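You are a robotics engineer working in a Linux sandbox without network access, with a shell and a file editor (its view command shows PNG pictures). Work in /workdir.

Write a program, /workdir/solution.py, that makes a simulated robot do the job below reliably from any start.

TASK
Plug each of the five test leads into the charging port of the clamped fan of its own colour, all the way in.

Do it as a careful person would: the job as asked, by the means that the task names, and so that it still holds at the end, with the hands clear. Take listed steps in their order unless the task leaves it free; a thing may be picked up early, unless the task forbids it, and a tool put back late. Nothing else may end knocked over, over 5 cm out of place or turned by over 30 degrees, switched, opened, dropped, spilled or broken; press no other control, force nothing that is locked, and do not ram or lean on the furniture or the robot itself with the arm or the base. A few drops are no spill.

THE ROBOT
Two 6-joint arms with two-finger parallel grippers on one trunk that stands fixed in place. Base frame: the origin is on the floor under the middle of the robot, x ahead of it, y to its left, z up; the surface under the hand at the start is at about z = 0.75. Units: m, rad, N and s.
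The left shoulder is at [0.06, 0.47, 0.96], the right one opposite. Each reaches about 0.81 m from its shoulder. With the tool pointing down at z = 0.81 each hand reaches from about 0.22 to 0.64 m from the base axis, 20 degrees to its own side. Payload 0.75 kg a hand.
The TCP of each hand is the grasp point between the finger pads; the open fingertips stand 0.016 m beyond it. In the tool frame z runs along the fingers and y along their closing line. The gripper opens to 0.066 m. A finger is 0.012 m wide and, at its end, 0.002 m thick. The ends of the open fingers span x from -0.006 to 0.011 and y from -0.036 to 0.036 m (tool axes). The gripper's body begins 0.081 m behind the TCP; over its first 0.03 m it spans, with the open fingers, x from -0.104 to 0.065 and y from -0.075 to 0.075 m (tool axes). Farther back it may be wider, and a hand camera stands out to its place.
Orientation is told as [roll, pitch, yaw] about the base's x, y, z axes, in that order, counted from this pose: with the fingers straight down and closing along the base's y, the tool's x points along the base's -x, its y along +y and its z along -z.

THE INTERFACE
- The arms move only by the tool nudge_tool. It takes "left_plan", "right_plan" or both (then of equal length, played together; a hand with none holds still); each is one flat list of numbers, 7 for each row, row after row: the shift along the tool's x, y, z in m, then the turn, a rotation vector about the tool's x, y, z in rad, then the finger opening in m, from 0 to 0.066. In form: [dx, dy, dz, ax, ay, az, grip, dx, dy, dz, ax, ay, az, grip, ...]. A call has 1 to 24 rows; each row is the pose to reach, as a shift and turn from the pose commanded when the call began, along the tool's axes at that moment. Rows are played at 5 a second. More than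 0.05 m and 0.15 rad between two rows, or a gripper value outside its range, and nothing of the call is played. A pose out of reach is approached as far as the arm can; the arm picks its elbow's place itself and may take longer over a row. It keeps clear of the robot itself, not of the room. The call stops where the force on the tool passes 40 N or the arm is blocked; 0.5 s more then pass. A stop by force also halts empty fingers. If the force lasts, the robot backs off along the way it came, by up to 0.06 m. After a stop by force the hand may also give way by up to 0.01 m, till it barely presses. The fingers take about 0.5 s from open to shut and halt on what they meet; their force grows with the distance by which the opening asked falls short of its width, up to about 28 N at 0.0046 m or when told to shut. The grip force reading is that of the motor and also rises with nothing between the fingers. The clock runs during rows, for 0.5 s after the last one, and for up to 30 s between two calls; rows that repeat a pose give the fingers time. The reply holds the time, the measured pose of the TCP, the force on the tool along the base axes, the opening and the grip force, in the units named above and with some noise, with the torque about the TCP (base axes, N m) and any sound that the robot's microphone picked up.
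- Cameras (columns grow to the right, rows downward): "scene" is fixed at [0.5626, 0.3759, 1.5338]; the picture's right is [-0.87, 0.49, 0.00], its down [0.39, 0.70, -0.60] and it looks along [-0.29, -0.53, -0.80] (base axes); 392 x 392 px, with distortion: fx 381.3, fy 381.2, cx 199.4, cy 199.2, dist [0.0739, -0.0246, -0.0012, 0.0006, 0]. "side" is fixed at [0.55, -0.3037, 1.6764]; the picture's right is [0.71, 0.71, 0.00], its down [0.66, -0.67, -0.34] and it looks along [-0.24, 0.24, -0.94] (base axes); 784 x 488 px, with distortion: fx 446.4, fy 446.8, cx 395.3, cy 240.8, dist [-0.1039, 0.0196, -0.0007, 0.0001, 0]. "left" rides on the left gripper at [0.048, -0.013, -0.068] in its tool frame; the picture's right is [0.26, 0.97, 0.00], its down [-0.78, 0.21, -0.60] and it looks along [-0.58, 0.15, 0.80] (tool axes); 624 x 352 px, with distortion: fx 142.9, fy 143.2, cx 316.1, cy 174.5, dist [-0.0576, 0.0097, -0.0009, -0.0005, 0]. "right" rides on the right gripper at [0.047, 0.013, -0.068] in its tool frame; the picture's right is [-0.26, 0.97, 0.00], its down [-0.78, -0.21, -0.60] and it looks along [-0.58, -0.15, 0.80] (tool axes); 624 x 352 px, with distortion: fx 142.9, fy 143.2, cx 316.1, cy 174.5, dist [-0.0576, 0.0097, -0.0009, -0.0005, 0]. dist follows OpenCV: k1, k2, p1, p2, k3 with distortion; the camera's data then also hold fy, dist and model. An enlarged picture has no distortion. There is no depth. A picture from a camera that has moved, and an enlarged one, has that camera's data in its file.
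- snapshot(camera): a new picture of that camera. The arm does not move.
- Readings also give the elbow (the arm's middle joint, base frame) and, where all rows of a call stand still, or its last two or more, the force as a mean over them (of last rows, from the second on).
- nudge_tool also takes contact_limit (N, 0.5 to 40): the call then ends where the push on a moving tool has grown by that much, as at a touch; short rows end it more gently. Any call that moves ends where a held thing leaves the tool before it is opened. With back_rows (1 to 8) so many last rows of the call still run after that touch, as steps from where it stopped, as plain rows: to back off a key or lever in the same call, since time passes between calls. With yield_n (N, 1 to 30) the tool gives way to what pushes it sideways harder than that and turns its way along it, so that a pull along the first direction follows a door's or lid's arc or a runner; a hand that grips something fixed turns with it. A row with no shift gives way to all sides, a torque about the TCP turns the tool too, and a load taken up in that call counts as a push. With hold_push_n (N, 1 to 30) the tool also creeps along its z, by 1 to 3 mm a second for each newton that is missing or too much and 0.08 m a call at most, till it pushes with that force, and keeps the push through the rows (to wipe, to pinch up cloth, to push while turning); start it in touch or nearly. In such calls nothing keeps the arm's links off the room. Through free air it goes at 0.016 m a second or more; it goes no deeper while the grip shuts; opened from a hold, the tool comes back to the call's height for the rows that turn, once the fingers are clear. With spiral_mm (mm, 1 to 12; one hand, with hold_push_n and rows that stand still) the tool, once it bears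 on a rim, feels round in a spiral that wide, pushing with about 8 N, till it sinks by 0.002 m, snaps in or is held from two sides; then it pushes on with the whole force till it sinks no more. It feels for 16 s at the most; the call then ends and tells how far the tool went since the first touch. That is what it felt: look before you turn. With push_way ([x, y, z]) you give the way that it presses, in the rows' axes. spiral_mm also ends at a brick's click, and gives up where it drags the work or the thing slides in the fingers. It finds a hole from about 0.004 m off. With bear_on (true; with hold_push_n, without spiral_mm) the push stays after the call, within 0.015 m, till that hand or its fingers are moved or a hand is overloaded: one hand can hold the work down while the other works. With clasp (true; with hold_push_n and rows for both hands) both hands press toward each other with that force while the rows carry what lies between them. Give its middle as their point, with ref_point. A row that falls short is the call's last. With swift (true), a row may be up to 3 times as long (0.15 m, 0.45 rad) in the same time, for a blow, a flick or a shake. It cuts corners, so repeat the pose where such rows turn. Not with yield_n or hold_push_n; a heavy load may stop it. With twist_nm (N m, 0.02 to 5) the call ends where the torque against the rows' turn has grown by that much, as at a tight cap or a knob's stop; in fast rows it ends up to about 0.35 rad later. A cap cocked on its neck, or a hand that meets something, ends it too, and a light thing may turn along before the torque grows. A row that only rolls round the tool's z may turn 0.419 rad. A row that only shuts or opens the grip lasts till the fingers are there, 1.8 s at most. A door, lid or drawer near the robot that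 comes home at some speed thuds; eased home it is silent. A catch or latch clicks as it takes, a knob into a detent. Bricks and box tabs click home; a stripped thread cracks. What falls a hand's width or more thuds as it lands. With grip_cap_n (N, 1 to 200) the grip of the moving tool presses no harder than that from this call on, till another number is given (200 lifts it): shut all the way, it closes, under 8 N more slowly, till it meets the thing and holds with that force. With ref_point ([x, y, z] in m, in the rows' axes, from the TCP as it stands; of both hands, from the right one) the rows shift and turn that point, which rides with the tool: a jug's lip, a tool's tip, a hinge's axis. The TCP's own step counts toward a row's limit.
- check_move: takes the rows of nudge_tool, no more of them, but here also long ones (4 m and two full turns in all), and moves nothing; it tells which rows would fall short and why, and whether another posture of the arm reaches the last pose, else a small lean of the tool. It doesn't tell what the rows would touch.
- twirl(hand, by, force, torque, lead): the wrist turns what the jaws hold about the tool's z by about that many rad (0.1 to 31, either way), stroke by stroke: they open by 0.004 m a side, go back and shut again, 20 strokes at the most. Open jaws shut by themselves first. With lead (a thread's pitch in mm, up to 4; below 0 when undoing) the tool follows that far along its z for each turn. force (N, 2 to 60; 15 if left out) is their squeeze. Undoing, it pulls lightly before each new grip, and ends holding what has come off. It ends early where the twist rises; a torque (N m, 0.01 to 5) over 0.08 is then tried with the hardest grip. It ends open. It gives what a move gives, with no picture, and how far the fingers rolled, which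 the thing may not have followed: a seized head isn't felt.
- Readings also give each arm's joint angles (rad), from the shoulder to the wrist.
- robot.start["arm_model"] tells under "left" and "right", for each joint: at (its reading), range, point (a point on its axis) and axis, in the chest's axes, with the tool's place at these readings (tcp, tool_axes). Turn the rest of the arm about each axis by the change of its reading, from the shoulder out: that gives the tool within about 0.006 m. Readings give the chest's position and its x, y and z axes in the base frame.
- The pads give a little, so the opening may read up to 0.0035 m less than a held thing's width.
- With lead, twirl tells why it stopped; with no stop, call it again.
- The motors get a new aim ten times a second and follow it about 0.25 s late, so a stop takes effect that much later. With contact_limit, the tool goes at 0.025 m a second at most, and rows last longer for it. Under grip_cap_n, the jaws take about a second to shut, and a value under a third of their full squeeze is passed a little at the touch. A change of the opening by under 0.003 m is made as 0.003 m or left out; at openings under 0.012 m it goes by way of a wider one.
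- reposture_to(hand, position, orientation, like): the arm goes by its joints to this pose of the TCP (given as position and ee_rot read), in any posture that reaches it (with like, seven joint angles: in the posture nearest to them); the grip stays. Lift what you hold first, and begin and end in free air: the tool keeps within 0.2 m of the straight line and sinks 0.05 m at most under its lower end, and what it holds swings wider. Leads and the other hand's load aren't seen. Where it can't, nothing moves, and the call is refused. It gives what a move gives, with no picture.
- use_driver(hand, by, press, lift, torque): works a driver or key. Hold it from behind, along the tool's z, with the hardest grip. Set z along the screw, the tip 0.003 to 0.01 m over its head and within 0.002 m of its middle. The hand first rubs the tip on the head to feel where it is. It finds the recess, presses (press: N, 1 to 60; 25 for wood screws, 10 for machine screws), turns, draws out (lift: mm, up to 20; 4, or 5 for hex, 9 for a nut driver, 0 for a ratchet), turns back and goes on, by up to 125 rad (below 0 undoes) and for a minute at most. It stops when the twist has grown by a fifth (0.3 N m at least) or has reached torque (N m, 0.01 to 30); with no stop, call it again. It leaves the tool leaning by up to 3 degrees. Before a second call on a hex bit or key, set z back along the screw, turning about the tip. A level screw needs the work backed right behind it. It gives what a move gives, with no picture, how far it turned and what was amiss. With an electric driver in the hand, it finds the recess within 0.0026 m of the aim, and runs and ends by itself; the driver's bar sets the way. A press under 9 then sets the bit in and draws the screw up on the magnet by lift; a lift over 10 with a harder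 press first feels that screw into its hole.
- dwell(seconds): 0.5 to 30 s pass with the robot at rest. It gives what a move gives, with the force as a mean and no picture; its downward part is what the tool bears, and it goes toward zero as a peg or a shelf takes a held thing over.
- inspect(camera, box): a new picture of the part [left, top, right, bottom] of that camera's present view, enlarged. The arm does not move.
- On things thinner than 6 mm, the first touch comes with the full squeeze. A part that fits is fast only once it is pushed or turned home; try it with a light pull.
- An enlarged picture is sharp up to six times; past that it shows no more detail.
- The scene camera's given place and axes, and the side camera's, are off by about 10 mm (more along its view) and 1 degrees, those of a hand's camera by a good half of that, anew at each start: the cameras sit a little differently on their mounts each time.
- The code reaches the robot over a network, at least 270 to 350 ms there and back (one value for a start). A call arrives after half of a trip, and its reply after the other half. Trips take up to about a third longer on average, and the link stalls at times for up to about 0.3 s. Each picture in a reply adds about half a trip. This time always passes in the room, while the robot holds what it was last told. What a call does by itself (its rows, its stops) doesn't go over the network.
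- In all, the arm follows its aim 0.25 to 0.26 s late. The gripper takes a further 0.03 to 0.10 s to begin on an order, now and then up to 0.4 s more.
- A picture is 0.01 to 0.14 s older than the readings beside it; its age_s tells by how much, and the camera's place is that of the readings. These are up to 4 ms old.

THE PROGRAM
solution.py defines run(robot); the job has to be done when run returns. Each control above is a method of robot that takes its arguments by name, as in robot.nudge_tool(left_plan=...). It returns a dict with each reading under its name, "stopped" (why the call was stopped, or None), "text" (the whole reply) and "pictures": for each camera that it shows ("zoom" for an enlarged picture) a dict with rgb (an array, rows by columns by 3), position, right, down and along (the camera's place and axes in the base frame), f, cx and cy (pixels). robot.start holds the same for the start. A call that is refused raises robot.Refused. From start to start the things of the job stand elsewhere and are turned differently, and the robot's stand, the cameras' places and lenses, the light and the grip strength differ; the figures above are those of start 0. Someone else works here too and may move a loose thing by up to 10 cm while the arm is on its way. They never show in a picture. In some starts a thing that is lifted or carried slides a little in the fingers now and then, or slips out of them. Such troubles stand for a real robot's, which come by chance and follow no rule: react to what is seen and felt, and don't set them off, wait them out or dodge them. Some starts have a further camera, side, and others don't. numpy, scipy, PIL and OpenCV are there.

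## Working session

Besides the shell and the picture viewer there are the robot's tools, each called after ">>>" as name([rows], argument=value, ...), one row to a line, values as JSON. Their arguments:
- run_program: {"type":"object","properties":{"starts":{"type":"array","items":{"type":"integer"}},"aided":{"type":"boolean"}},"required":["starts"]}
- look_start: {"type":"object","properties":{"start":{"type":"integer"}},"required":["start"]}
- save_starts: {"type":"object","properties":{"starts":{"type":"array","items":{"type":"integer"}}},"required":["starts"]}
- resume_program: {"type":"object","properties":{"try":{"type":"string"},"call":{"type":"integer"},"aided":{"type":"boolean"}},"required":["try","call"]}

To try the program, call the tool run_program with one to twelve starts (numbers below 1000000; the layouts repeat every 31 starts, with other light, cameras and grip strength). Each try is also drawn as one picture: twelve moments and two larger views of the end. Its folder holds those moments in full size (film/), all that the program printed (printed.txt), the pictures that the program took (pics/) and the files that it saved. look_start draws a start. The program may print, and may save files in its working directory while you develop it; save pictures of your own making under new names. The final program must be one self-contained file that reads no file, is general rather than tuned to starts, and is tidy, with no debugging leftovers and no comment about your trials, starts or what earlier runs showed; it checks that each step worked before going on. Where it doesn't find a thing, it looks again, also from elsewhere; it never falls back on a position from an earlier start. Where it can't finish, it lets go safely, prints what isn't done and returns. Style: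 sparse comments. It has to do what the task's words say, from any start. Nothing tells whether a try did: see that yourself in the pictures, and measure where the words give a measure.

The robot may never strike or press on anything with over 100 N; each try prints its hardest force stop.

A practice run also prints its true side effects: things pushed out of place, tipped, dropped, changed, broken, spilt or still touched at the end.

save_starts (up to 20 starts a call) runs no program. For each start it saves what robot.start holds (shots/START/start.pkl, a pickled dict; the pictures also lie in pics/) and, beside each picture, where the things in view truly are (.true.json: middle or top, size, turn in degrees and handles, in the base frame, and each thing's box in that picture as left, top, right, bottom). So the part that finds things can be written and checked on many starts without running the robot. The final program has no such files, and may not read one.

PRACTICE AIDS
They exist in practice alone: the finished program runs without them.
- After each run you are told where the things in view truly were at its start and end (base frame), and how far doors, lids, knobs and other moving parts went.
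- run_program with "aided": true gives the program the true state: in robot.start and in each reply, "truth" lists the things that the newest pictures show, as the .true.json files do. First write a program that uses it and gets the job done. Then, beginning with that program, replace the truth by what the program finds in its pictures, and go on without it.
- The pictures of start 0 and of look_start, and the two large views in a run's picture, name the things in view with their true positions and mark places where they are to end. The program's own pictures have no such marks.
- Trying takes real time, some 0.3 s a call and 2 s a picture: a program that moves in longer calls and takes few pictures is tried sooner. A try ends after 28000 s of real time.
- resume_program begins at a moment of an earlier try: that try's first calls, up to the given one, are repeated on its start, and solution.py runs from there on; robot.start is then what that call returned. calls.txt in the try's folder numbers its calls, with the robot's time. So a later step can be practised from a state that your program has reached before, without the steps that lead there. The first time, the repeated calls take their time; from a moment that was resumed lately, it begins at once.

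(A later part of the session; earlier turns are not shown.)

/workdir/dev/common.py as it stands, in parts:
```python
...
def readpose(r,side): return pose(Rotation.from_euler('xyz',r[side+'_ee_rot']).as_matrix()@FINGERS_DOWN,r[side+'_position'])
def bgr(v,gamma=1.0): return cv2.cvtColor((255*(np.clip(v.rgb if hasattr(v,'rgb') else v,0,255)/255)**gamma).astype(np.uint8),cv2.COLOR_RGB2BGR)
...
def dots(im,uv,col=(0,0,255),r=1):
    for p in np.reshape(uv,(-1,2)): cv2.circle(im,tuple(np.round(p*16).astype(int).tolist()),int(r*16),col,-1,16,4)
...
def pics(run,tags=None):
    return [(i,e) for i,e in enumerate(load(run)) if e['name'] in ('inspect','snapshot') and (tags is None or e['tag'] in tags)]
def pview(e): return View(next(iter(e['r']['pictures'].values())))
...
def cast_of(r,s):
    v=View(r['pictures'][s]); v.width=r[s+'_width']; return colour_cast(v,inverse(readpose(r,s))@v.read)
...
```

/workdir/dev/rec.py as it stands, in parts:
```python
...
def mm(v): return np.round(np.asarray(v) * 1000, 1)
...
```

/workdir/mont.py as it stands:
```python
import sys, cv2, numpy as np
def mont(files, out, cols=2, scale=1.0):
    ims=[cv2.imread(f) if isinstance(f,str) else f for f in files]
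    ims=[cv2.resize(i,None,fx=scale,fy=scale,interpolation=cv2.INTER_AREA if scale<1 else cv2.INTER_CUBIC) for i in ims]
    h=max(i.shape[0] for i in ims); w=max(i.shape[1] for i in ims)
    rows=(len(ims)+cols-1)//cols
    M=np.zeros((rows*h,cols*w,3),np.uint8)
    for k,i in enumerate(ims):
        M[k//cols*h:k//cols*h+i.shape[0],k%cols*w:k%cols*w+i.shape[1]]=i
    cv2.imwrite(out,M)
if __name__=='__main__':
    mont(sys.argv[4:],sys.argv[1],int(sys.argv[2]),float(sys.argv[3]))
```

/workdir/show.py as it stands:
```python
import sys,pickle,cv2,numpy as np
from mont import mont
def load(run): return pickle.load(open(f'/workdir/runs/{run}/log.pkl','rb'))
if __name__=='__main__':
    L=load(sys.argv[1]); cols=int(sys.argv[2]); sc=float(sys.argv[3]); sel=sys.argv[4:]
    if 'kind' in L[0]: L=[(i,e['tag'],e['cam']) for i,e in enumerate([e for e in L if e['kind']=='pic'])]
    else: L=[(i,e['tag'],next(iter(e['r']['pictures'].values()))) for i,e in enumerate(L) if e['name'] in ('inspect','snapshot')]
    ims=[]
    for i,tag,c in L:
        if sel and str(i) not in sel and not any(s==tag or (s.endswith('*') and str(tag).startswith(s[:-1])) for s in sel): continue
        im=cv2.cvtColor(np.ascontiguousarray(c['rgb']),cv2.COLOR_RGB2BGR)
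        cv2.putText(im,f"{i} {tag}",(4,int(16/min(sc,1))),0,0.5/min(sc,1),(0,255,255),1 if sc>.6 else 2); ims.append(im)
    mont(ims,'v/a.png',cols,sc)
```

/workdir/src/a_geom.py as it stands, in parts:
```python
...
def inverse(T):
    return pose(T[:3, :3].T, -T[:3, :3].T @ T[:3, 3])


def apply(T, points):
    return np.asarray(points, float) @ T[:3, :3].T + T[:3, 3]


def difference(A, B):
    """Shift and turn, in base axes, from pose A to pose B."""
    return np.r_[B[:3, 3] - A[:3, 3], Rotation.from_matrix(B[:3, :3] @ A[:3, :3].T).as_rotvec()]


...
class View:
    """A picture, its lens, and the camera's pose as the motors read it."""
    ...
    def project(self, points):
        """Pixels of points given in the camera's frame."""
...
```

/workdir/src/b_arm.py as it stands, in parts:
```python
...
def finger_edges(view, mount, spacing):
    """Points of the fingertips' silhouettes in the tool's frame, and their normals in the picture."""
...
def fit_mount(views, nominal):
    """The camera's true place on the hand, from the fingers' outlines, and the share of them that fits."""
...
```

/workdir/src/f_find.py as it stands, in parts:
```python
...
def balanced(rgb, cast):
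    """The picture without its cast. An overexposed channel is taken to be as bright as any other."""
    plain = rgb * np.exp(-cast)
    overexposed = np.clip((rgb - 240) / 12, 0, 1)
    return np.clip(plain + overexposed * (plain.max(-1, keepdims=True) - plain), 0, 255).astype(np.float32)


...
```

```bash
cd /workdir && cat src/g_hand.py
```

```text
# ---------------------------------------------------------------- handling

class Trouble(Exception):
    pass


def port_pose(index, depth=0.0):
    return pose(position=(depth, (index - 2) * PORT_PITCH, 0))


def grip_for(pitch, back=0.0):
    """The tool's pose in a plug's frame: the fingers beside its body, their tips level with its underside."""
    tips = PLUG_MIDDLE + [-0.001 - back, 0, 0.005 * abs(np.sin(pitch)) - BODY[2] / 2]
    return pose(attitude(pitch), tips) @ pose(position=-FINGERTIP)


def backed(tool, distance):
    return tool @ pose(position=-distance * Z)


def gap_to(points, boxes):
    """The gap between these points and boxes, each given as its middle and half size."""
    return min(((np.abs(points - middle) - half).max(1).min() for middle, half in boxes), default=np.inf)


def room(tool, boxes):
    """The gap that the half-open fingers leave to these boxes."""
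    edges = np.vstack([finger(RELEASE, sign, length)[6:] for length in np.arange(0, 0.08, 0.004) for sign in (-1, 1)])
    return gap_to(apply(tool, np.vstack([edges * [1, share, 1] for share in (1, 0.7, 0.4, 0.1)])), boxes)


def palm_clear(tool, filled):
    points = apply(tool, PALM)
    return points[:, 2].min() > 0.008 - PORT_HEIGHT and gap_to(points, solids(filled)) > 0.002


def solids(filled):
    """Boxes around the fixture and the plugs that are in."""
    boxes = [(port_pose(index, HANDLE[0] / 2)[:3, 3], HANDLE / 2) for index in range(5)]
    boxes += [(port_pose(index, -0.017)[:3, 3], (0.017, 0.007, 0.005)) for index in filled]
    return boxes + [((GROMMET[0] + 0.1, 0, -0.03), (0.105, 0.235, 0.07))]


class Hand:
    """What one arm can do at the fixture. Poses passed in and out are in the fixture's frame."""

    def __init__(self, robot, side):
        self.arm = Arm(robot, side)
        self.survey = None
        self.held, self.colour = None, None

    def world(self, T):
        return self.survey.frame @ T

    def local(self, T):
        return inverse(self.survey.frame) @ T

    def stretch(self, T):
        """How near the arm is to the end of its reach, or its camera to the robot's pedestal."""
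        x, _, z = apply(self.world(T), CAMERA_CORNER)
        return max(self.arm.chain.stretch(self.world(T)), REACH - 5 * max(x - PEDESTAL[0], z - PEDESTAL[1]))

    def within_reach(self, T, limit=REACH):
        while self.arm.chain.stretch(T) > limit:
            toward = (self.arm.chain.points[1] - T[:3, 3]) * [1, 1, 0]
            T = moved(T, 0.002 * toward / norm(toward))
        return T

    def above(self, T):
        return self.within_reach(backed(T, max(0, CLEAR_HEIGHT - T[2, 3]) / max(0.6, -T[2, 2])))

    def travel(self, T):
        """Moves the empty hand, over the fans and cords if it has far to go."""
        arm, target = self.arm, self.within_reach(self.world(T))
        near = norm((target - arm.tool)[:2, 3]) < 0.03
        if not ((near or arm.go(self.above(arm.tool), self.above(target))) and arm.go(target, pace=0.02, rest=1)):
            raise Trouble("the hand was stopped on its way")

    def park(self, shift=(0, 0, 0)):
        arm = self.arm
        clear = self.above(arm.tool)
        higher = self.within_reach(moved(clear, np.array([-0.01, 0, max(0, 0.93 - clear[2, 3])])), 0.955)
        arm.go(clear, higher, pose(attitude(-0.1), np.array([0.31, 0.39 * arm.sign, 1.0]) + shift))

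    def best_grip(self, plugs, filled, steepest):
        """The easiest grip that suits a plug at all these places, as (cost, grip); (inf, None) if none does."""
        best = (np.inf, None)
        cords = [(port_pose(index, -0.05)[:3, 3], (0.025, 0.004, 0.004)) for index in filled]
        for pitch, back in itertools.product(np.arange(-0.05, steepest - 0.01, -0.1), (0, 0.003, 0.006)):
            grip = grip_for(pitch, back)
            stretch = max(self.stretch(plug @ grip) for plug in plugs)
            cost = 0.25 * abs(pitch - PITCH) + 10 * back + max(stretch, 0.9) + 4 * max(stretch - 0.945, 0)
            if stretch < REACH - 0.003 and cost < best[0] and palm_clear(plugs[0] @ grip, filled):
                gap = min(room(plug @ grip, solids(filled)) for plug in plugs)
                cost += 30 * max(0.007 - gap, 0) + 10 * max(0.004 - room(plugs[0] @ grip, cords), 0)
                if gap > 0.002 and cost < best[0] and self.arm.chain.wrist_allows(self.world(plugs[0] @ grip)):
                    best = (cost, grip)
        return best

    # Calibration

    def find_fingers(self):
        arm, nominal, fits = self.arm, self.arm.mount, []
        for shift in ((0, 0, 0), (0.08, -0.08 * arm.sign, -0.04), (0.04, -0.2 * arm.sign, 0)):
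            self.park(shift)
            views = []
            for opening in (0.025, 0.06):
                arm.set_grip(opening)
                views.append(arm.look(apply(arm.tool, FINGERTIP - 0.01 * Z), 3.5))
            fits.append(fit_mount(views, nominal))
            if fits[-1][1] > 0.75:
                break
        arm.mount = max(fits, key=lambda found: found[1])[0]
        log('fingers', [round(f[1], 2) for f in fits], mm(difference(np.eye(4), inverse(nominal) @ arm.mount)))

    def find_fixture(self):
        """Finds the fans and calibrates the arm on their ports. Returns their colours from right to left."""
        arm, mount = self.arm, self.arm.mount
        stations = ((0.33, 0.06, 1.02, -0.3), (0.42, 0.08, 1.02, -0.4), (0.3, 0.0, 1.05, -0.2), (0.34, 0.2, 1.05, -0.3),
                    (0.28, 0.06, 1.0, -0.45), (0.38, 0.04, 1.04, -0.35))
        for attempt, (x, y, z, pitch) in enumerate(stations):
            arm.offsets, arm.mount, arm.grip = np.zeros(6), mount, OPEN
            arm.go(self.within_reach(pose(attitude(pitch), (x, y * arm.sign, z)), 0.955), rest=1)
            view = arm.look()
            fans = find_fans(view, arm.camera(view), mount, 0.35 - 0.04 * attempt)
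            if fans:
                self.survey = Survey(arm, view, fans[1])
                with contextlib.suppress(Trouble):
                    if self.sight_ports():
                        return fans[0]
                self.park()
            log('FIXTURE MISSED', fans)
        raise Trouble("the fans were not found")

    def sight_ports(self):
        """Sights the ports from several postures. True if the sightings agree."""
        arm, survey = self.arm, self.survey
        near = [index for index in range(5)[::-arm.sign] if self.stretch(port_pose(index) @ grip_for(PITCH)) < 0.95]
        outer, middle, inner = (near[0], near[len(near) // 2], near[-1]) if near else (2 + 2 * arm.sign,) * 3
        inward = -arm.sign * Y
        for index, offset, pitch, steps in ((middle, [-0.07, 0, 0.05], -0.4, [0]),
                                            (middle, [-0.04, 0, 0.06] - 0.02 * inward, -0.45, [-1, 1, -2, 2]),
                                            (outer, [-0.085, 0, -0.01] + 0.01 * inward, -0.35, [0]),
                                            (outer, [-0.03, 0, 0.02], -0.35, [0]),
                                            (inner, [-0.085, 0, -0.01], -0.35, [0]),
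                                            (inner, [-0.03, 0, 0.02], -0.35, [0])):
            self.travel(port_pose(index) @ pose(attitude(pitch), offset))
            for step in steps:
                if index + step in range(5):
                    self.sight_port(index + step)
            if len(steps) > 1 and len(survey.sightings) == 5:
                return False
        return survey.agreeing() >= max(5, len(survey.sightings) - 7)

    def sight_port(self, index):
        arm, survey = self.arm, self.survey
        here = arm.lens.at(arm.joints, arm.width)
        if not survey.hidden(here, index):
            zoom = 6 if survey.doubt(here, index) < 0.004 else 3.5
            survey.sight(arm.look(survey.port(index)[:3, 3], zoom), index)

    def preview(self, index, grip):
        """Sights a port from the posture in which the plug will go in."""
        self.arm.grip = OPEN
        self.travel(port_pose(index, -0.008) @ grip)
        self.sight_port(index)
        log('sight', np.allclose(self.survey.sightings[-1][0].joints, self.arm.joints, atol=.003), self.survey.residuals(self.survey.x)[-2:].round(1))

    # Looking for plugs

    def scan(self, y, filled):
        arm = self.arm
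        arm.grip = OPEN
        self.travel(self.local(self.within_reach(self.world(pose(attitude(-0.25), (-0.055, y, 0.09))), 0.955)))
        view = arm.look(apply(arm.camera(), (0, -0.62, 1)), 1.8)
        return TableMap(view, self.local(arm.camera(view)), arm.mount, filled)

    def look_at(self, plug, grip, distance=0.03):
        arm = self.arm
        arm.grip = 0.05
        self.travel(backed(plug @ grip, distance))
        view = arm.look(apply(self.world(plug), PLUG_MIDDLE), 6)
        return view, self.local(arm.camera(view))

    def measure_lying(self, plug, grip, colour, least):
        """A close look at a loose plug: its exact pose, or None if less than this share of it is seen."""
        for distance in (0.03, 0.055):
            view, camera = self.look_at(plug, grip, distance)
            found, share = plug_on_table(view, camera, self.arm.mount, plug, colour)
            log('lying', round(share, 2), mm(apply(found, PLUG_MIDDLE) - [0, 0, LYING]), Rotation.from_matrix(found[:3, :3]).as_euler('xyz').round(2))
            if share > least:
                return found
        return None

    def measure_seated(self, index, grip, colour):
        """A close look at the plug in a port: its pose and how far it is from home, or None."""
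        home = self.local(self.survey.port(index)) @ pose(position=TIP[0] * X)
        for distance in (0.03, 0.05):
            view, camera = self.look_at(home, grip, distance)
            found, share = plug_in_port(view, camera, self.arm.mount, home, colour)
            log('seated', colour, round(share, 2), round(body_colours(view, inverse(camera) @ found)[colour], 2), mm(difference(home, found)))
            if share > 0.5:
                error = difference(home, found)
                return found, max(-error[0], 0.012 * abs(error[5]))
        return None

    def measure_held(self):
        arm = self.arm
        if arm.width < 0.0095:
            raise Trouble("the plug slipped out")
        view = arm.look(apply(arm.tool @ self.held, PLUG_MIDDLE + 0.002 * X), 6)
        held, share = plug_in_hand(view, arm.mount, self.held, self.colour)
        log('held', round(share, 2), mm(difference(np.eye(4), inverse(self.held) @ held)), arm.width)
        if share > 0.35:
            self.held = held
            shares = body_colours(view, inverse(arm.mount) @ held)
            other = max(("white", *TINTED), key=shares.get)
            if shares[other] > 0.5 and shares[self.colour] < 0.1 and (other, self.colour) != ("white", "black"):
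                self.colour = other
                raise Trouble(f"the {other} plug was taken for it")

    # Moving plugs

    def advance(self, target, point, way, gaps, tolerance):
        """Leads the tool along a line, by way of these distances from the target. True if its point arrives on line.

        The tolerance widens if the last step has to be repeated, as it does when something holds the point aside."""
        arm = self.arm
        for gap, give in zip(gaps + gaps[-1:] * 5, [1] * len(gaps) + [1.4, 1.7, 2, 2, 2]):
            if not arm.steer(moved(target, -gap * way)) or arm.short:
                raise Trouble("the hand was stopped")
            error = apply(arm.tool, point) - apply(target, point)
            log('  0.0', mm(error + MOUTH * way * (abs(way[2]) < .1)), mm(arm.sag).round(), level=2)
            along = error @ way
            aside = (error - along * way) / [give, give, np.sqrt(give)]
            if gap == gaps[-1] and norm(aside) < tolerance and along > -gap - 0.0015 * give:
                return True
        return False

    def grasp(self, plug, grip, colour):
        """Shuts the fingers on a plug; higher up if a cord lies beside it."""
        arm, target = self.arm, self.world(plug @ grip)
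        gaps = np.array([0.014, 0.011, 0.007, 0.0035, 0.001]) + 0.004 * abs(plug[2, 1])
        arm.grip = 0.02
        arm.go(backed(target, 0.017), pace=0.008)
        self.advance(target, FINGERTIP, target[:3, 2], list(gaps), 0.0012)
        for again in (True, False):
            arm.set_grip(0.0)
            gap = (apply(arm.tool, FINGERTIP) - apply(target, FINGERTIP)) @ self.world(plug)[:3, :3]
            log('pick', mm(gap), arm.width)
            if 0.0102 < arm.width < 0.0126:
                self.held, self.colour = inverse(grip) @ pose(position=-gap * [1, 0, 1]), colour
                return
            if arm.width < 0.0102 or not again:
                break
            arm.set_grip(0.02)
            arm.go(moved(target, 0.014 * Z), pace=0.005)
            self.advance(target, FINGERTIP, -Z, [0.011, 0.007, 0.0035], 0.0012)
        self.let_go()
        raise Trouble("the fingers did not close on the plug")

    def pick(self, plug, grip, colour):
        self.grasp(plug, grip, colour)
        self.carry(moved(plug, np.array([min(-0.003, -0.015 - plug[0, 3]), 0, 0.02])))
        self.measure_held()

    def plug(self):
        return self.local(self.arm.tool @ self.held)

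    def carry(self, *plugs):
        stops = [self.within_reach(self.world(plug @ inverse(self.held)), REACH + 0.005) for plug in plugs]
        if not self.arm.go(*stops, pace=0.012, rest=1):
            raise Trouble("the hand was stopped while carrying")

    def bring(self, goal, filled):
        """Carries the held plug to the goal, around the plugs that are already in."""
        (x, y, z), end = self.plug()[:3, 3], goal[1, 3]
        ports = [port_pose(index)[1, 3] for index in filled]
        passed = [port for port in ports if min(y, end) - 0.04 < port < max(y, end) + 0.04]
        if passed:
            last = end if goal[2, 3] < -0.01 else np.clip(end, min(passed) - 0.04, max(passed) + 0.04)
            stops = [(-0.05, y, z), (-0.05, y, 0.02), (-0.05, last, 0.02)]
        else:
            stops = [(min(x, -0.03), y, max(z, goal[2, 3]))]
        self.carry(*[pose(position=stop) for stop in stops], goal)

    def let_go(self):
        arm = self.arm
        arm.relax()
        arm.set_grip(RELEASE)
        self.held = None
        arm.go(self.within_reach(backed(arm.tool, 0.032)), pace=0.008, rest=1)

    def lay_down(self, spot, filled):
        self.bring(moved(spot, 0.03 * Z), filled)
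        self.carry(moved(spot, 0.012 * Z))
        self.advance(self.world(spot @ inverse(self.held)), FINGERTIP, -Z, [0.008, 0.004, 0.0015], 0.005)
        self.let_go()

    # Plugging in

    def from_port(self, index):
        """The shift and turn of the held plug's end from a port's mouth."""
        return difference(np.eye(4), inverse(self.survey.port(index)) @ self.arm.tool @ self.held)

    def lead_in(self, index, offset):
        """Brings the held plug's end to a port's mouth. True if it arrives on line."""
        port = self.survey.port(index)
        target = port @ pose(position=offset + MOUTH * X) @ inverse(self.held)
        return self.advance(target, self.held[:3, 3], port[:3, 0], [0.014, 0.01, 0.007, 0.004, 0.002, 0.0], 0.0009)

    def press(self, index, offset):
        """Pushes harder step by step, for as long as the plug keeps on line. True if it snaps home.

        Once the plug is inside, the port guides it and the arm follows. An early snap gets one more step."""
        arm, port, push, progress = self.arm, self.survey.port(index), 0.0, 0.0
        arm.sounds = ""
        error = self.from_port(index)[:3] - offset
        while push < 32:
            snapped = "snap" in arm.sounds
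            if progress < 0.001:
                push += 2.5
                arm.add_push(self.held[:3, 3], port[:3, 0], 2.5)
            line, slack = offset + arm.drift(push), 0.001 * (error[0] > ENTERED)
            step = np.r_[error[0] + 0.0006, np.clip(error[1:], -slack, slack) * [1, 0]]
            free = arm.steer(port @ pose(position=line + step) @ inverse(self.held))
            before, error = error, self.from_port(index)[:3] - line
            progress = error[0] - before[0]
            log(' %4.1f' % push, mm(error + offset), mm(arm.sag + arm.load).round(), arm.sounds, level=2)
            jammed = push > 9 and error[0] < min(ENTERED, 0.00018 * push - 0.0006)
            astray = norm(error[1:] / [1.4, 1]) > 0.0016 + 1.2 * slack or error[0] > TIP[0] + 0.0035
            home = snapped or "snap" in arm.sounds and error[0] > TIP[0] + 0.001
            if home or jammed or astray or not free or arm.width < 0.0095:
                break
        arm.relax()
        return "snap" in arm.sounds

    def withdraw(self, index):
        """Draws the held plug straight out of a port."""
        port = self.survey.port(index)
        self.advance(port @ pose(position=-0.014 * X) @ inverse(self.held), self.held[:3, 3], -port[:3, 0],
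                     [0.012, 0.008, 0.004, 0.0], 0.003)

    def insert(self, index):
        """Plugs the held plug in and lets go. True if it was heard to snap home, False if it only seems home."""
        inside = False
        for y, z in AIMS:
            error = self.from_port(index)
            inside = not inside and error[0] > ENTERED and norm(error[1:3]) < 0.002 and norm(error[3:]) < 0.1
            if inside:
                snapped = self.press(index, error[:3] * [0, 0.5, 0.5])
            else:
                if error[0] > -0.008:
                    self.withdraw(index)
                self.measure_held()
                tool, offset = port_pose(index, TIP[0]) @ inverse(self.held), np.array([0, y, z]) / 1000
                if room(tool, solids(())) < 0.001 or self.stretch(tool) > REACH + 0.003 or tool[2, 2] > -0.7:
                    raise Trouble("the plug sits badly in the fingers")
                snapped = self.lead_in(index, offset) and self.press(index, offset)
            log('push', snapped, mm(self.from_port(index)[:3]), self.arm.sounds, 'sighted')
            if snapped or inside and self.from_port(index)[0] > TIP[0] - 0.001:
                self.let_go()
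                return snapped
        self.withdraw(index)
        raise Trouble("the plug did not go in")
```

```bash
cd /workdir && cat src/h_job.py; cat dev/t_mount.py; cat dev/common.py
```

```text
# ---------------------------------------------------------------- the job

def side_of(plug):
    return apply(plug, PLUG_MIDDLE)[1]


def excess(value, scale):
    return (max(value, 0.0) / scale) ** 2


class Job:
    def __init__(self, robot):
        self.troubles = (Trouble, robot.Refused, ValueError, cv2.error)
        self.hands = [Hand(robot, side) for side in ("left", "right")]
        self.active = None
        self.ports, self.anchors, self.lying = {}, {}, {}
        self.latched, self.seated = set(), set()
        self.misses = {colour: [] for colour in COLOURS}
        self.failures = dict.fromkeys(COLOURS, 0)

    def use(self, hand):
        if self.active not in (None, hand):
            self.active.park()
        self.active = hand
        return hand

    def prepare(self):
        for hand in self.hands:
            hand.park()
        tables = []
        for hand in self.hands:
            self.use(hand).find_fingers()
            self.ports = {colour: index for index, colour in enumerate(hand.find_fixture())}
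            log(hand.arm.side, ' '.join(self.ports), hand.survey.agreeing(), len(hand.survey.sightings) - 5, mm(hand.survey.x[:6]), mm(hand.survey.x[12:16]))
            tables.append(hand.scan(0.1 * hand.arm.sign, ()))
        cords = sum(table.cords() for table in tables)
        self.anchors = {colour: grommet(index) for colour, index in zip(COLOURS, linear_sum_assignment(-cords)[1])}
        log('anchors', linear_sum_assignment(-cords)[1], cords.max(1).round(2))
        self.note(tables)

    def waiting(self):
        return [colour for colour in self.ports if colour not in self.seated]

    def filled(self):
        return [self.ports[colour] for colour in self.seated]

    def home(self, colour):
        return port_pose(self.ports[colour], TIP[0])

    # Finding plugs

    def sightings(self, tables):
        """The likeliest place of each plug that is still to be found, as (score, pose)."""
        best = {}
        for table in tables:
            for score, colour, plug in table.plugs(self.waiting()):
                score -= 0.3 * sum(norm((plug - miss)[:2, 3]) < 0.015 for miss in self.misses[colour])
                tethered = norm(apply(plug, PLUG_MIDDLE) - self.anchors[colour]) < CORD + 0.02
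                if tethered and colour not in self.lying and score > best.get(colour, (0.45,))[0]:
                    best[colour] = (score, plug)
        return best

    def note(self, tables):
        for colour, (score, plug) in self.sightings(tables).items():
            log('  seen', colour, round(score, 2), mm(apply(plug, PLUG_MIDDLE)[:2]), round(heading(plug), 2), level=2)
            if score > 0.65:
                self.lying[colour] = plug

    def search(self, colour, y):
        """Looks for a plug from several places, and last of all in its port."""
        self.lying.pop(colour, None)
        anchor, tables, score = self.anchors[colour][1], [], 0.0
        for y in (y, anchor - 0.04 * np.sign(y - anchor), anchor - 0.12, anchor + 0.1):
            station = pose(attitude(PITCH), (0, y, 0))
            hand = min(self.hands, key=lambda hand: max(hand.stretch(station), 0.95) + 1e-3 * (hand is not self.active))
            tables.append(self.use(hand).scan(y, self.filled()))
            score, plug = self.sightings(tables).get(colour, (0.0, None))
            if score > 0.8:
                break
        if score:
            log('  seen', colour, round(score, 2), mm(apply(plug, PLUG_MIDDLE)[:2]), round(heading(plug), 2), level=2)
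            self.lying[colour] = plug
            return
        self.misses[colour] = []
        if not self.confirm(colour):
            raise Trouble("the plug was not found")

    # Planning

    def overhang(self, colour, y):
        """How much this lead, once plugged in, hinders picking up a plug that lies at y."""
        port, anchor = side_of(self.home(colour)), self.anchors[colour][1]
        toward = np.sign(port - anchor)
        under = min(0.06 + (port - y) * toward, max((y - anchor) * toward - 0.015, 0.06 - abs(y - port)))
        return min(excess(under, 0.015), 6.0)

    def spot_cost(self, colour, y, places, done):
        """How bad it is to lay a plug at y, with the loose plugs at `places` and the leads in `done` plugged in."""
        anchor = self.anchors[colour][1]
        cost = sum(self.overhang(other, y) for other in done) + 2 * ((y - anchor) * (places[colour] - anchor) < 0)
        cost += excess(abs(y - anchor) - 0.09, 0.03) + excess(abs(y) - 0.23, 0.01)
        cost += sum(excess(0.035 - abs(y - place), 0.01) for other, place in places.items() if other != colour)
        return cost + sum(excess(0.022 - abs(y - anchor[1]), 0.025 if other in done else 0.01)
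                          for other, anchor in self.anchors.items())

    def rehearse(self, order):
        """The cost of plugging in this order, and its steps; a plug that a lead would cover is moved aside first."""
        places = {colour: side_of(self.lying[colour]) for colour in order}
        cost, steps, done = 0.0, [], list(self.seated)
        for colour in order:
            port = side_of(self.home(colour))
            beyond = port + np.sign(port - self.anchors[colour][1]) * np.array([0.043, 0.052, 0.063])
            for other in order[order.index(colour) + 1:]:
                effort, y = min((1 + self.overhang(colour, y) + self.spot_cost(other, y, places, done), y)
                                for y in beyond)
                hindrance = self.overhang(colour, places[other])
                cost += min(effort, hindrance)
                if effort + self.failures[other] < hindrance:
                    places[other] = y
                    steps.append((other, y))
            start = places.pop(colour)
            cost += 0.1 * sum(min(start, port) < side_of(self.home(other)) < max(start, port) for other in done)
            swept = sorted((start, port, self.anchors[colour][1]))
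            cost += sum(swept[0] < place < swept[2] for place in places.values())
            steps.append((colour, None))
            done.append(colour)
        return cost, steps

    def choose(self, plugs, steepest, hands=None):
        """The hand and grip that suit a plug at all these places, or None."""
        options = [(*hand.best_grip(plugs, self.filled(), steepest), hand) for hand in hands or self.hands]
        _, grip, hand = min(options, key=lambda option: option[0] + 0.01 * (option[2] is not self.active))
        return None if grip is None else (hand, grip)

    def free_spots(self, colour, near):
        """Places to lay a plug, best first."""
        places = {other: side_of(plug) for other, plug in self.lying.items() if other in self.waiting()}
        places[colour] = self.anchors[colour][1]
        costs = [(self.spot_cost(colour, y, places, self.seated) + 10 * abs(y - near), y) for y in span(0.24, 0.008)]
        return [lying_at(SPOT_X, y) for _, y in sorted(costs)[:30]]

    # Doing

    def take(self, colour, goal, steepest):
        """Looks closely at a plug and picks it up for the goal. None if it lay elsewhere and the plan needs redoing."""
        guess = self.lying[colour]
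        hand, grip = self.choose([guess, goal], steepest)
        log('TAKE', colour, hand.arm.side, 'pitch', round(np.arcsin(grip[0, 2]), 2), 'to', mm(goal[:3, 3]))
        if goal[2, 3] > LYING:
            self.use(hand).preview(self.ports[colour], grip)
        plug = self.use(hand).measure_lying(guess, grip, colour, max(0.25, 0.45 - 0.1 * self.failures[colour]))
        if plug is None:
            self.misses[colour].append(guess)
            self.search(colour, side_of(guess))
            return None
        poses = [levelled(plug, share) for share in (1, 0.6, 0.3)[self.failures[colour] // 2 % 3:]]
        plug = self.lying[colour] = next((T for T in poses if self.choose([T, goal], steepest)), poses[-1])
        choice = self.choose([plug, goal], steepest, [hand])
        change = choice and difference(guess @ grip, plug @ choice[1])
        if choice is None or norm(change[:3]) > 0.016 or norm(change[3:]) > 0.4:
            return None
        del self.lying[colour]
        self.misses[colour] = []
        hand.pick(plug, choice[1], colour)
        return hand

    def fetch(self, colour, goal, steepest):
        """Like take; but a plug that neither hand can bring to the goal is first laid where one can."""
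        plug = self.lying[colour]
        if self.choose([plug, goal], steepest):
            return self.take(colour, goal, steepest)
        for spot in self.free_spots(colour, side_of(plug)):
            if self.choose([spot, goal], steepest) and self.choose([plug, spot], -0.75):
                return self.move(colour, spot)
        self.misses[colour].append(self.lying.pop(colour))
        raise Trouble("the plug is out of reach")

    def move(self, colour, spot):
        hand = self.fetch(colour, spot, -0.75)
        if hand:
            hand.lay_down(spot, self.filled())
            self.search(colour, side_of(spot))

    def plug_in(self, colour):
        hand = self.fetch(colour, self.home(colour), -0.65)
        if hand:
            hand.bring(port_pose(self.ports[colour], -0.018), self.filled())
            self.insert(hand, colour)
            if not self.confirm(colour):
                raise Trouble("the plug did not stay in")

    def insert(self, hand, colour):
        self.latched.discard(colour)
        if hand.insert(self.ports[colour]):
            self.latched.add(colour)

    def confirm(self, colour):
        """Looks whether a plug is straight and all the way in; pushes it anew if not, or if it never snapped."""
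        self.seated.discard(colour)
        index, home = self.ports[colour], [self.home(colour)]
        for regrips in range(4):
            others = [hand for hand in self.hands if hand is not self.active]
            choice = regrips > 0 and self.choose(home, -0.65, others) or self.choose(home, -0.65)
            if choice is None:
                raise Trouble("the port is out of reach")
            hand, grip = choice
            found = self.use(hand).measure_seated(index, grip, colour)
            if found is None:
                break
            plug, shortfall = found
            if shortfall < 0.002 and colour in self.latched or shortfall < 0.001 and regrips > 1:
                self.latched.add(colour)
                self.seated.add(colour)
                return True
            if regrips < 3:
                hand.grasp(plug, grip, colour)
                self.insert(hand, colour)
        self.latched.discard(colour)
        return False

    def set_down(self):
        """Frees the hand after a trouble: a plug that is still held is laid on the table."""
        hand = self.active
        if hand is None or hand.held is None:
            return
        with contextlib.suppress(*self.troubles):
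            if hand.arm.width > 0.0095:
                spots = [spot for spot in self.free_spots(hand.colour, side_of(hand.plug()))
                         if hand.stretch(spot @ inverse(hand.held)) < REACH]
                if spots:
                    hand.lay_down(spots[0], self.filled())
        if hand.held is not None:
            hand.let_go()

    def attempt(self, colour, action, *arguments):
        try:
            action(colour, *arguments)
        except self.troubles as trouble:
            print(f"{colour} lead: {trouble}")
            log('TROUBLE', colour, trouble)
            self.failures[colour] += 1
            self.set_down()

    def step(self):
        """Does the next thing. False if there is nothing left to try."""
        hopeful = [colour for colour in self.waiting() if self.failures[colour] < 9]
        lost = [colour for colour in hopeful if colour not in self.lying]
        known = [colour for colour in hopeful if colour in self.lying]
        if lost and (not known or self.failures[lost[0]] < 5):
            self.attempt(lost[0], self.search, self.anchors[lost[0]][1] - 0.03)
        elif known:
            steps = min(map(self.rehearse, itertools.permutations(known)), key=lambda plan: plan[0])[1]
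            log('plan', ' '.join(c + ('' if y is None else '>%d' % (y * 1000)) for c, y in steps))
            colour, y = steps[0]
            if y is None:
                self.attempt(colour, self.plug_in)
            else:
                self.attempt(colour, self.move, lying_at(SPOT_X, y))
        return bool(hopeful)

    def work(self):
        self.prepare()
        for _ in range(90):
            if not self.step():
                before = len(self.seated)
                for colour in sorted(self.seated, key=self.ports.get, reverse=self.active.arm.sign > 0):
                    self.attempt(colour, self.confirm)
                if len(self.seated) == before:
                    return


def run(robot):
    job = Job(robot)
    try:
        job.work()
    except job.troubles as trouble:
        print("Stopped:", trouble)
    finally:
        job.set_down()
        if job.active:
            job.active.park()
    missing = [colour for colour in COLOURS if colour not in job.seated]
    print("Not plugged in: " + ", ".join(missing) if missing else "All five leads are plugged in.")
exec(open('/workdir/dev/common.py').read())
m,M,NOM=pickle.load(open('v/mounts.pkl','rb'))
for s in range(12):
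    d=pickle.load(open(f'shots/{s}/start.pkl','rb')); L=load(f'013_start{s}')
    for side in ('left','right'):
        nom=inverse(readpose(d,side))@View(d['pictures'][side]).read
        V=[]
        for e in L:
            if e['kind']=='pic' and e['side']==side and e['tag']=='fing':
                v=View(e['cam']); v.width=e['r'][side+'_width']; V.append(v)
        t=time.time(); T,q=fit_mount(V[::2],nom); t=time.time()-t
        print(s,side,'%.2f'%q,(difference(M[s,side],T)*1000).round(1),(difference(nom,T)*1000).round(1),'%.1fs'%t)
import sys,glob,pickle,time
sys.path.insert(0,'/workdir')
for _f in sorted(glob.glob('/workdir/src/*.py')): exec(compile(open(_f).read(),_f,'exec'))
from show import load
from mont import mont
np.set_printoptions(precision=4,suppress=True,linewidth=170)
def readpose(r,side): return pose(Rotation.from_euler('xyz',r[side+'_ee_rot']).as_matrix()@FINGERS_DOWN,r[side+'_position'])
def bgr(v,gamma=1.0): return cv2.cvtColor((255*(np.clip(v.rgb if hasattr(v,'rgb') else v,0,255)/255)**gamma).astype(np.uint8),cv2.COLOR_RGB2BGR)
def poly(im,uv,col=(0,0,255),closed=True): cv2.polylines(im,[np.round(np.asarray(uv)*16).astype(np.int32)],closed,col,1,16,4)
def dots(im,uv,col=(0,0,255),r=1):
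    for p in np.reshape(uv,(-1,2)): cv2.circle(im,tuple(np.round(p*16).astype(int).tolist()),int(r*16),col,-1,16,4)
def label(im,t,y=18,s=0.6): cv2.putText(im,t,(4,y),0,s,(0,255,255),1,16)
_s=open('/workdir/dev/rec.py').read(); exec(_s[:_s.index('_look = Arm.look')])
def pics(run,tags=None):
    return [(i,e) for i,e in enumerate(load(run)) if e['name'] in ('inspect','snapshot') and (tags is None or e['tag'] in tags)]
def pview(e): return View(next(iter(e['r']['pictures'].values())))
def state(run,name='state.pkl'):
    st=undump(open(f'/workdir/runs/{run}/{name}','rb').read()); P=[pview(e) for i,e in pics(run)]
    def fill(o):
        if isinstance(o,View):
            for p in P:
                if np.allclose(p.read,o.read,atol=1e-7) and np.allclose(p.c,o.c) and np.allclose(p.f,o.f): o.rgb=p.rgb; P.remove(p); break
        elif isinstance(o,(list,tuple)):
            for x in o: fill(x)
    for v in st.values(): fill(v)
    if 'S' in st: st['S'].arm=st['A']
    return st
def draw_plug(v,T,blockers=(),k=2,size=(460,540),gamma=1.0):
    im=cv2.resize(bgr(v,gamma),None,fx=k,fy=k,interpolation=cv2.INTER_CUBIC); p,n=plug_edges(v,T,4); uv=v.project(apply(T,p))
    dots(im,uv[clear_of(blockers,uv,2)]*k+(k-1)/2,(0,0,255),1)
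    return cv2.getRectSubPix(im,size,tuple(map(float,v.project(apply(T,(-.016,0,0)))*k)))
def cast_of(r,s):
    v=View(r['pictures'][s]); v.width=r[s+'_width']; return colour_cast(v,inverse(readpose(r,s))@v.read)
def shots(runs,tags):
    import os
    for run in runs:
        f=f'/workdir/runs/{run}/ctx.pkl'; C=pickle.load(open(f,'rb')) if os.path.exists(f) else {}
        P0=load(run)[0]['r']['pictures']; cast={s:cast_of(load(run)[0]['r'],s) for s in ('left','right') if s in P0}
        for i,e in pics(run,tags):
            c=C.get(i) or e.get('ctx')
            if c is None: continue
            v=pview(e); v.rgb=balanced(v.rgb,cast.get(e['kw']['camera'],np.zeros(3))); v.width=c['width']; c=dict(c,run=run,i=i,view=v,truth=e['r'].get('truth'),tag=e['tag']); yield c
_ORG={}
def origin(run):
    if run not in _ORG:
        for e in load(run):
            t=tru(e['r'].get('truth'),'white test lead')
            if t: g=max(t['corners'],key=lambda p:p[0]); _ORG[run]=np.array([g[0]-.05,g[1]-.02,.8165]); break
    return _ORG[run]
def true_plug(c,colour):
    t=tru(c['truth'],colour+' plug')
    if t: return pose(turn(np.radians(t['yaw']+90)*Z),np.array(t['centre'])-origin(c['run']))@pose(position=-PLUG_MIDDLE)
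def allruns(*pre): return sorted(os.path.basename(os.path.dirname(f)) for p in pre for f in glob.glob(f'/workdir/runs/{p}*/log.pkl'))
import os
```

```bash
cd /workdir && cat dev/rec.py | head -120; cat dev/main.py; head -30 runs/054_start405/full.txt; ls dev
```

```text
import pickle, time, sys, base64, zlib
np.set_printoptions(precision=4, suppress=True, linewidth=170)
LOG = []
class Rec:
    def __init__(s, robot):
        s._r = robot; s.start = robot.start; s.Refused = robot.Refused; s.n = 0; s.truth = robot.start.get('truth'); s.tag = ''
        LOG.append(dict(name='start', kw={}, r=robot.start, tag=''))
    def __getattr__(s, name):
        f = getattr(s._r, name)
        def call(**kw):
            r = f(**kw); s.n += 1
            if r.get('truth'): s.truth = r['truth']
            fr = sys._getframe(1); names = []
            while fr and len(names) < 7: names.append(fr.f_code.co_name); fr = fr.f_back
            tag = next((n for n in names if n not in ('look', '_hook', 'look_at', 'play', 'go', 'call')), '')
            LOG.append(dict(name=name, kw=kw, r=r, tag=s.tag or tag))
            if name == 'nudge_tool' and [l for l in extra(r) if not l.startswith('stops so far')]: log('   !', tag, *extra(r))
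            return r
        return call
REC = []
def log(*a, level=1):
    t = ' '.join(str(x) for x in a); n = REC[0].n if REC else 0
    open('full.txt', 'a').write(f'[{n}] {t}\n')
def save(): pickle.dump(LOG, open('log.pkl', 'wb'))
def tru(T, name):
    for t in T or []:
        if t['name'] == name: return t
def mm(v): return np.round(np.asarray(v) * 1000, 1)
def extra(r): return [l for l in r['text'].split('\n') if not l.startswith(('left_', 'right_', 'chest', 'clock')) and 'joints allow' not in l]
def dump(name, **objs):
    for o in objs.values():
        if isinstance(o, Arm): o._robot, o.robot = o.robot, None
    import copy
    def plain(o):
        if isinstance(o, (Arm, Chain, View, Survey)): return ('obj', type(o).__name__, {k: plain(v) for k, v in o.__dict__.items() if k not in ('robot', '_robot', 'arm', 'rgb', 'reply')})
        if isinstance(o, (list, tuple)): return type(o)(plain(v) for v in o)
        return o
    pickle.dump({k: plain(v) for k, v in objs.items()}, open(name, 'wb'))
    for o in objs.values():
        if isinstance(o, Arm): o.robot = o._robot
def undump(data):
    def build(o):
        if isinstance(o, tuple) and len(o) == 3 and isinstance(o[0], str) and o[0] == 'obj':
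            n = globals()[o[1]].__new__(globals()[o[1]]); n.__dict__.update({k: build(v) for k, v in o[2].items()}); return n
        if isinstance(o, (list, tuple)): return type(o)(build(v) for v in o)
        return o
    return {k: build(v) for k, v in pickle.loads(data).items()}
_look = Arm.look
def _hook(arm, *a, **k):
    v = _look(arm, *a, **k); fr = sys._getframe(1); loc = {}
    for _ in range(4):
        for key in ('self', 'plug', 'colour', 'index'):
            if fr and key in fr.f_locals: loc.setdefault(key, fr.f_locals[key])
        fr = fr and fr.f_back
    h = loc.pop('self')
    if getattr(h, 'survey', None): LOG[-1]['ctx'] = dict(dict(camera=h.local(arm.camera(v)), mount=arm.mount, width=v.width, frame=h.survey.frame, held=h.held, side=arm.side, colour=h.colour), **loc)
    return v
final_run = run
def run(robot):
    Arm.look = _hook
    R = Rec(robot); REC.append(R)
    try: main(R)
    finally: save()
def main(R):
    final_run(R)
[17] fingers [np.float64(0.49), np.float64(0.48), np.float64(0.49)] [ 1.3 10.9 15.8 -2.3 10.6 10.2]
[37] left blue white yellow black pink 7 7 [-0.9 -5.9 -3.1 20.  -2.9 -4. ] [405.3  -2.2 816.5  -3.1]
[46] fingers [np.float64(1.0)] [ -6.9   3.1  -1.4   9.7 -11.9   2.2]
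[67] right blue white yellow black pink 8 8 [  1.3   5.8  -2.6 -19.1  18.2 -34.8] [403.4  -3.  816.5 -11.9]
[70] anchors [3 0 1 2 4] [0.9  0.67 0.86 0.78 0.5 ]
[70]   seen black 1.0 [-67.5 121.5] 0.0
[70]   seen white 0.99 [-78.  -16.5] -0.2
[70]   seen pink 0.8 [-13.5  91.5] 0.0
[70]   seen yellow 1.0 [ -70.5 -174. ] -0.2
[70]   seen blue 0.99 [-57. -90.] -0.2
[70] plan yellow>-223 blue white pink>17 black pink yellow
[70] TAKE yellow right pitch 0.35 to [ -37.5 -223.   -62.2]
[73] lying 0.94 [ -67.7 -172.7   -0.1] [-0.   -0.01 -0.11]
[75]   0.0 [-4.5  1.7 13.5] [-2. -2.  2. -7. -3.  8.]
[76]   0.0 [-3.2  1.  10.3] [-2. -2.  3. -5. -2.  4.]
[77]   0.0 [-1.8  0.6  7.2] [-2. -1.  3. -3. -1.  1.]
[78]   0.0 [-1.6  0.6  3.2] [-3. -1.  2. -0.  1.  1.]
[79]   0.0 [ 0.2 -0.2  1.3] [-1. -1.  2. -4.  1.  3.]
[80] pick [0.7 0.5 1.5] 0.0113
[82] held 0.95 [ 0.7  0.2 -0.1  1.1 -5.3  9.6] 0.0113
[85]   0.0 [-0.7  0.6  7.3] [ -1.   0.  -1. -12.   3.   4.]
[86]   0.0 [-0.4  0.4  4.3] [ -1.   1.  -0. -17.   3.  15.]
[87]   0.0 [ 0.  -1.6  1.2] [ -1.   0.  -1. -14.   0.  12.]
[92]   seen yellow 1.0 [ -60. -225.] -0.2
[92] plan blue white pink>17 black pink yellow
[92] TAKE blue right pitch 0.35 to [   6.5 -160.     0. ]
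[95] sight True [-0.2  0.1]
[98] lying 0.95 [-55.9 -89.3  -0.3] [-0.   -0.01 -0.09]
[100]   0.0 [-5.4  0.4 12.6] [-1. -2.  0. -6. -4.  3.]
[101]   0.0 [-4.1  1.6 10.1] [-2. -3.  1. -4. -3.  2.]
common.py
drop.py
e1.py
e2.py
e3.py
e4.py
e5.py
e6.py
e7.py
e8.py
ed.py
emb.py
lint.py
main.py
mkres.py
rec.py
replay.py
starts.pkl
t_bal.py
t_bias.py
t_black.py
t_block.py
t_cast.py
t_cast2.py
t_close.py
t_col.py
t_crop.py
t_drift.py
t_drop.py
t_fans.py
t_geo.py
t_give.py
t_give2.py
t_give3.py
t_held.py
t_home.py
t_j.py
t_joint.py
t_joint2.py
t_joint3.py
t_joint4.py
t_joint5.py
t_joint6.py
t_k.py
t_k2.py
t_lead.py
t_light.py
t_ly.py
t_lying.py
t_map.py
t_mont.py
t_mount.py
t_ov.py
t_pale.py
t_plan.py
t_push.py
t_scan.py
t_seat.py
t_seq.py
t_sign.py
t_slide.py
t_steer.py
t_tip.py
t_x.py
```

```bash
cd /workdir && cat > dev/t_m405.py <<'EOF'
exec(open('/workdir/dev/common.py').read())
run=sys.argv[1]; side=sys.argv[2]
L=load(run); d=L[0]['r']
nom=inverse(readpose(d,side))@View(d['pictures'][side]).read
print('nominal',nom[:3,3], nom[:3,2])
cast=cast_of(d,side)
V=[]
for i,e in pics(run,['find_fingers']):
    if e['kw']['camera']!=side: continue
    v=pview(e); v.rgb=balanced(v.rgb,cast); v.width=e['r'][side+'_width']; V.append(v)
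    print(i,e['kw'],v.width,(inverse(readpose(e['r'],side))@v.read)[:3,3])
T,q=fit_mount(V[:2],nom); print(q,mm(difference(np.eye(4),inverse(nom)@T)))
ims=[]
for v in V[:2]:
    im=bgr(v)
    for M,col in((nom,(255,0,0)),(T,(0,0,255))):
        p,n=finger_edges(v,M,4); dots(im,v.project(apply(inverse(M),p)),col)
    ims.append(im)
v=View(d['pictures'][side]); v.width=d[side+'_width']; im=bgr(v)
for M,col in((nom,(255,0,0)),(T,(0,0,255))):
    p,n=finger_edges(v,M,3); dots(im,v.project(apply(inverse(M),p)),col,0.7)
ims.append(im)
print([i.shape for i in ims])
W=max(i.shape[1] for i in ims)
cv2.imwrite('v/m.png',np.vstack([cv2.copyMakeBorder(i,0,0,0,W-i.shape[1],0) for i in ims]))
EOF
python3 dev/t_m405.py 054_start405 left; grep -h fingers runs/0{47,49,50,51}*/full.txt | cut -c1-150 | head -80
```

```text
nominal [ 0.0511 -0.013  -0.0648] [-0.5789  0.1498  0.8015]
[7] fingers [np.float64(0.9)] [ 3.3 -3.   0.7  1.1 -3.2 -6.4]
[38] fingers [np.float64(1.0)] [ 3.5  3.4 -4.1 -2.7 -6.9 10.4]
[7] fingers [np.float64(1.0)] [ 0.4  0.   8.3 12.3 -2.6  7.2]
[38] fingers [np.float64(1.0)] [ 2.2 -4.1 -1.   7.6 -2.  -1.7]
[7] fingers [np.float64(0.95)] [-4.7 -2.1 -5.8  0.3  5.  -6.6]
[38] fingers [np.float64(1.0)] [ 3.3  7.3 -2.6  6.6  0.8 -5.5]
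[7] fingers [np.float64(1.0)] [  8.7  -0.1   3.2  -2.8 -10.1  -3.9]
[38] fingers [np.float64(0.95)] [ 3.7  0.9 -5.7  0.6 -5.  -2.8]
[7] fingers [np.float64(1.0)] [ 3.7  5.4 -1.5  2.7  0.3  4.3]
[38] fingers [np.float64(0.99)] [ 6.1 -0.6  1.4  0.9  5.7  6.4]
[7] fingers [np.float64(0.98)] [-3.  -3.2  1.5 16.4 -6.  -8.3]
[38] fingers [np.float64(1.0)] [ 0.9  0.8  7.3 -4.1 -5.  -7.3]
[7] fingers [np.float64(0.98)] [ 1.4 -3.2  2.2 -1.   5.5 -6. ]
[38] fingers [np.float64(1.0)] [ 7.5 -0.8 -1.8 -0.3  8.8  6.7]
[7] fingers [np.float64(0.98)] [ 5.  -4.4 -3.3  3.3 12.6 -1.3]
[38] fingers [np.float64(1.0)] [ 1.8  6.9 -6.6 -4.3 -1.   5.9]
[7] fingers [np.float64(0.99)] [-2.5 -7.6  4.6 11.6  5.2  5.2]
[38] fingers [np.float64(0.99)] [ 6.  -1.5 -5.9  6.4  4.4  6.1]
[7] fingers [np.float64(0.91)] [ -4.7   0.9  -5.9  -1.5  -3.3 -10.9]
[38] fingers [np.float64(0.97)] [-2.4  1.6  4.3  3.3 -6.6  4. ]
[7] fingers [np.float64(1.0)] [-1.2  5.8 -3.9  6.5 -1.4 -1.8]
[38] fingers [np.float64(1.0)] [1.5 0.1 6.3 4.1 0.3 7.7]
[7] fingers [np.float64(1.0)] [ -0.9   3.5 -13.2   2.8   3.6  -3.6]
[37] fingers [np.float64(1.0)] [ 0.4 -0.4  1.9 -0.2 -0.3 -6.2]
[7] fingers [np.float64(0.99)] [-2.3 -0.9 -5.9 -2.6  9.  -8.5]
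[37] fingers [np.float64(1.0)] [-0.6 -2.5  1.4  1.2 -2.9  4.4]
[7] fingers [np.float64(1.0)] [ -3.5  -0.5  -2.2  -5.3   2.3 -11.1]
[38] fingers [np.float64(1.0)] [ 0.2  1.5 14.5  8.4  5.2 11.9]
[7] fingers [np.float64(0.96)] [-5.7 -0.2 -1.6 -8.6  0.  -4. ]
[38] fingers [np.float64(1.0)] [-5.1  2.4 -2.6 -4.6 -0.2 -2.8]
[7] fingers [np.float64(1.0)] [  3.2   6.4  -4.3   5.6  10.7 -11.5]
[37] fingers [np.float64(1.0)] [-2.3  0.2 -8.8  2.7 -0.5  8.3]
[7] fingers [np.float64(1.0)] [-3.2  1.3 -2.2  2.6  6.6 -5.3]
[36] fingers [np.float64(1.0)] [ 2.2  2.6 -6.4  2.5  8.3  5.5]
[7] fingers [np.float64(1.0)] [ -0.4  -0.8 -12.1  -5.3  -5.4   6. ]
[37] fingers [np.float64(1.0)] [ 3.1 -0.3 -3.4  1.2  2.1 -7.6]
[7] fingers [np.float64(1.0)] [ -5.9   3.4   7.7   4.9   7.  -11.4]
[37] fingers [np.float64(0.97)] [  4.3  -1.7  -5.9  -0.2 -16.6   4.8]
[7] fingers [np.float64(0.95)] [ -1.5  -3.1 -11.9   0.6  -5.8   0.5]
[37] fingers [np.float64(1.0)] [-4.2  4.6  5.2 -2.2  2.5  5.9]
[7] fingers [np.float64(0.99)] [ 4.9 -0.7  1.8  0.4  6.7  6. ]
[38] fingers [np.float64(1.0)] [-1.7 -3.7 -1.3 -2.2  3.   1.6]
[7] fingers [np.float64(0.98)] [-5.5 -2.5 -3.2  3.9  1.7 -2.6]
[37] fingers [np.float64(1.0)] [ -4.6  -4.9  12.   -3.6 -10.3   2.3]
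[7] fingers [np.float64(0.95)] [-6.9 -2.  -8.4 10.4  2.5 12. ]
[38] fingers [np.float64(1.0)] [ 1.5  1.7  7.4  2.3 -3.5  0.5]
[7] fingers [np.float64(1.0)] [-0.3  3.4 -7.2 -4.1  3.6 -2.1]
[37] fingers [np.float64(0.98)] [ -1.4   3.6  13.7 -12.2   1.8  -1.4]
[7] fingers [np.float64(0.99)] [  0.1  -0.8   2.3   3.1   5.1 -16.9]
[38] fingers [np.float64(1.0)] [-0.   7.  -5.5  3.7 -1.7 -4.3]
[7] fingers [np.float64(0.98)] [-1.5  1.8 -1.3 -1.7  5.3 -9.7]
[38] fingers [np.float64(1.0)] [-3.2  3.7  6.2 -5.8 -1.3 -4.3]
[7] fingers [np.float64(1.0)] [-4.2  1.7  6.8 -0.7 -3.8 -6. ]
[38] fingers [np.float64(1.0)] [-0.8 -2.9  7.1  4.9  2.5 10. ]
[7] fingers [np.float64(0.99)] [-0.9  2.3 -0.1  8.6  6.   5.2]
[37] fingers [np.float64(1.0)] [-1.2  6.4 -0.2 -0.3 -1.  -9.1]
[7] fingers [np.float64(1.0)] [ 2.9  4.4  2.4  8.6 10.1 -1.6]
[38] fingers [np.float64(1.0)] [-0.8 -6.1 -3.2  4.  -2.8 -0.7]
[7] fingers [np.float64(0.99)] [ 0.5 -2.3  1.1  3.8 -2.1  5.3]
[38] fingers [np.float64(0.99)] [ 0.7  3.7  8.5  7.2 -7.9  6.7]
[7] fingers [np.float64(0.95)] [-5.7  0.2  1.4 -5.4 -3.3 -2.1]
[38] fingers [np.float64(1.0)] [  5.1   0.4   2.  -10.2   7.4  -2.8]
[7] fingers [np.float64(1.0)] [ 0.6  3.5  0.2  0.8  2.4 -2.9]
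[38] fingers [np.float64(0.94)] [-2.1 -0.9  6.6 -2.3  0.8 -1.3]
[7] fingers [np.float64(1.0)] [ 0.5  0.   8.3 12.3 -2.7  7.2]
[38] fingers [np.float64(1.0)] [ 2.2 -4.1 -1.   7.6 -2.  -1.7]
[7] fingers [np.float64(1.0)] [-0.3  3.5 -7.2 -4.1  3.3 -2.2]
[36] fingers [np.float64(0.98)] [ -1.4   3.6  13.7 -12.3   1.9  -1.4]
[7] fingers [np.float64(1.0)] [-4.2  1.7  6.7 -0.7 -3.9 -6. ]
[38] fingers [np.float64(1.0)] [-0.8 -2.9  7.2  5.   2.5 10. ]
[7] fingers [np.float64(1.0)] [ 2.9  4.4  2.4  8.5 10.1 -1.6]
[38] fingers [np.float64(1.0)] [-0.8 -6.1 -3.2  4.1 -3.  -0.7]
[7] fingers [np.float64(0.99)] [ 0.5 -2.3  1.   3.7 -2.1  5.2]
[38] fingers [np.float64(0.99)] [ 0.7  3.8  8.5  7.4 -8.   6.7]
[7] fingers [np.float64(0.97)] [ 5.1 -4.4 -3.2  2.6 12.3 -1.1]
[38] fingers [np.float64(1.0)] [ 1.8  6.9 -6.6 -4.3 -1.   5.9]Traceback (most recent call last):
  File "/workdir/dev/t_m405.py", line 10, in <module>
    v=pview(e); v.rgb=balanced(v.rgb,cast); v.width=e['r'][side+'_width']; V.append(v)
                                                    ~~~~~~^^^^^^^^^^^^^^^
KeyError: 'left_width'
```

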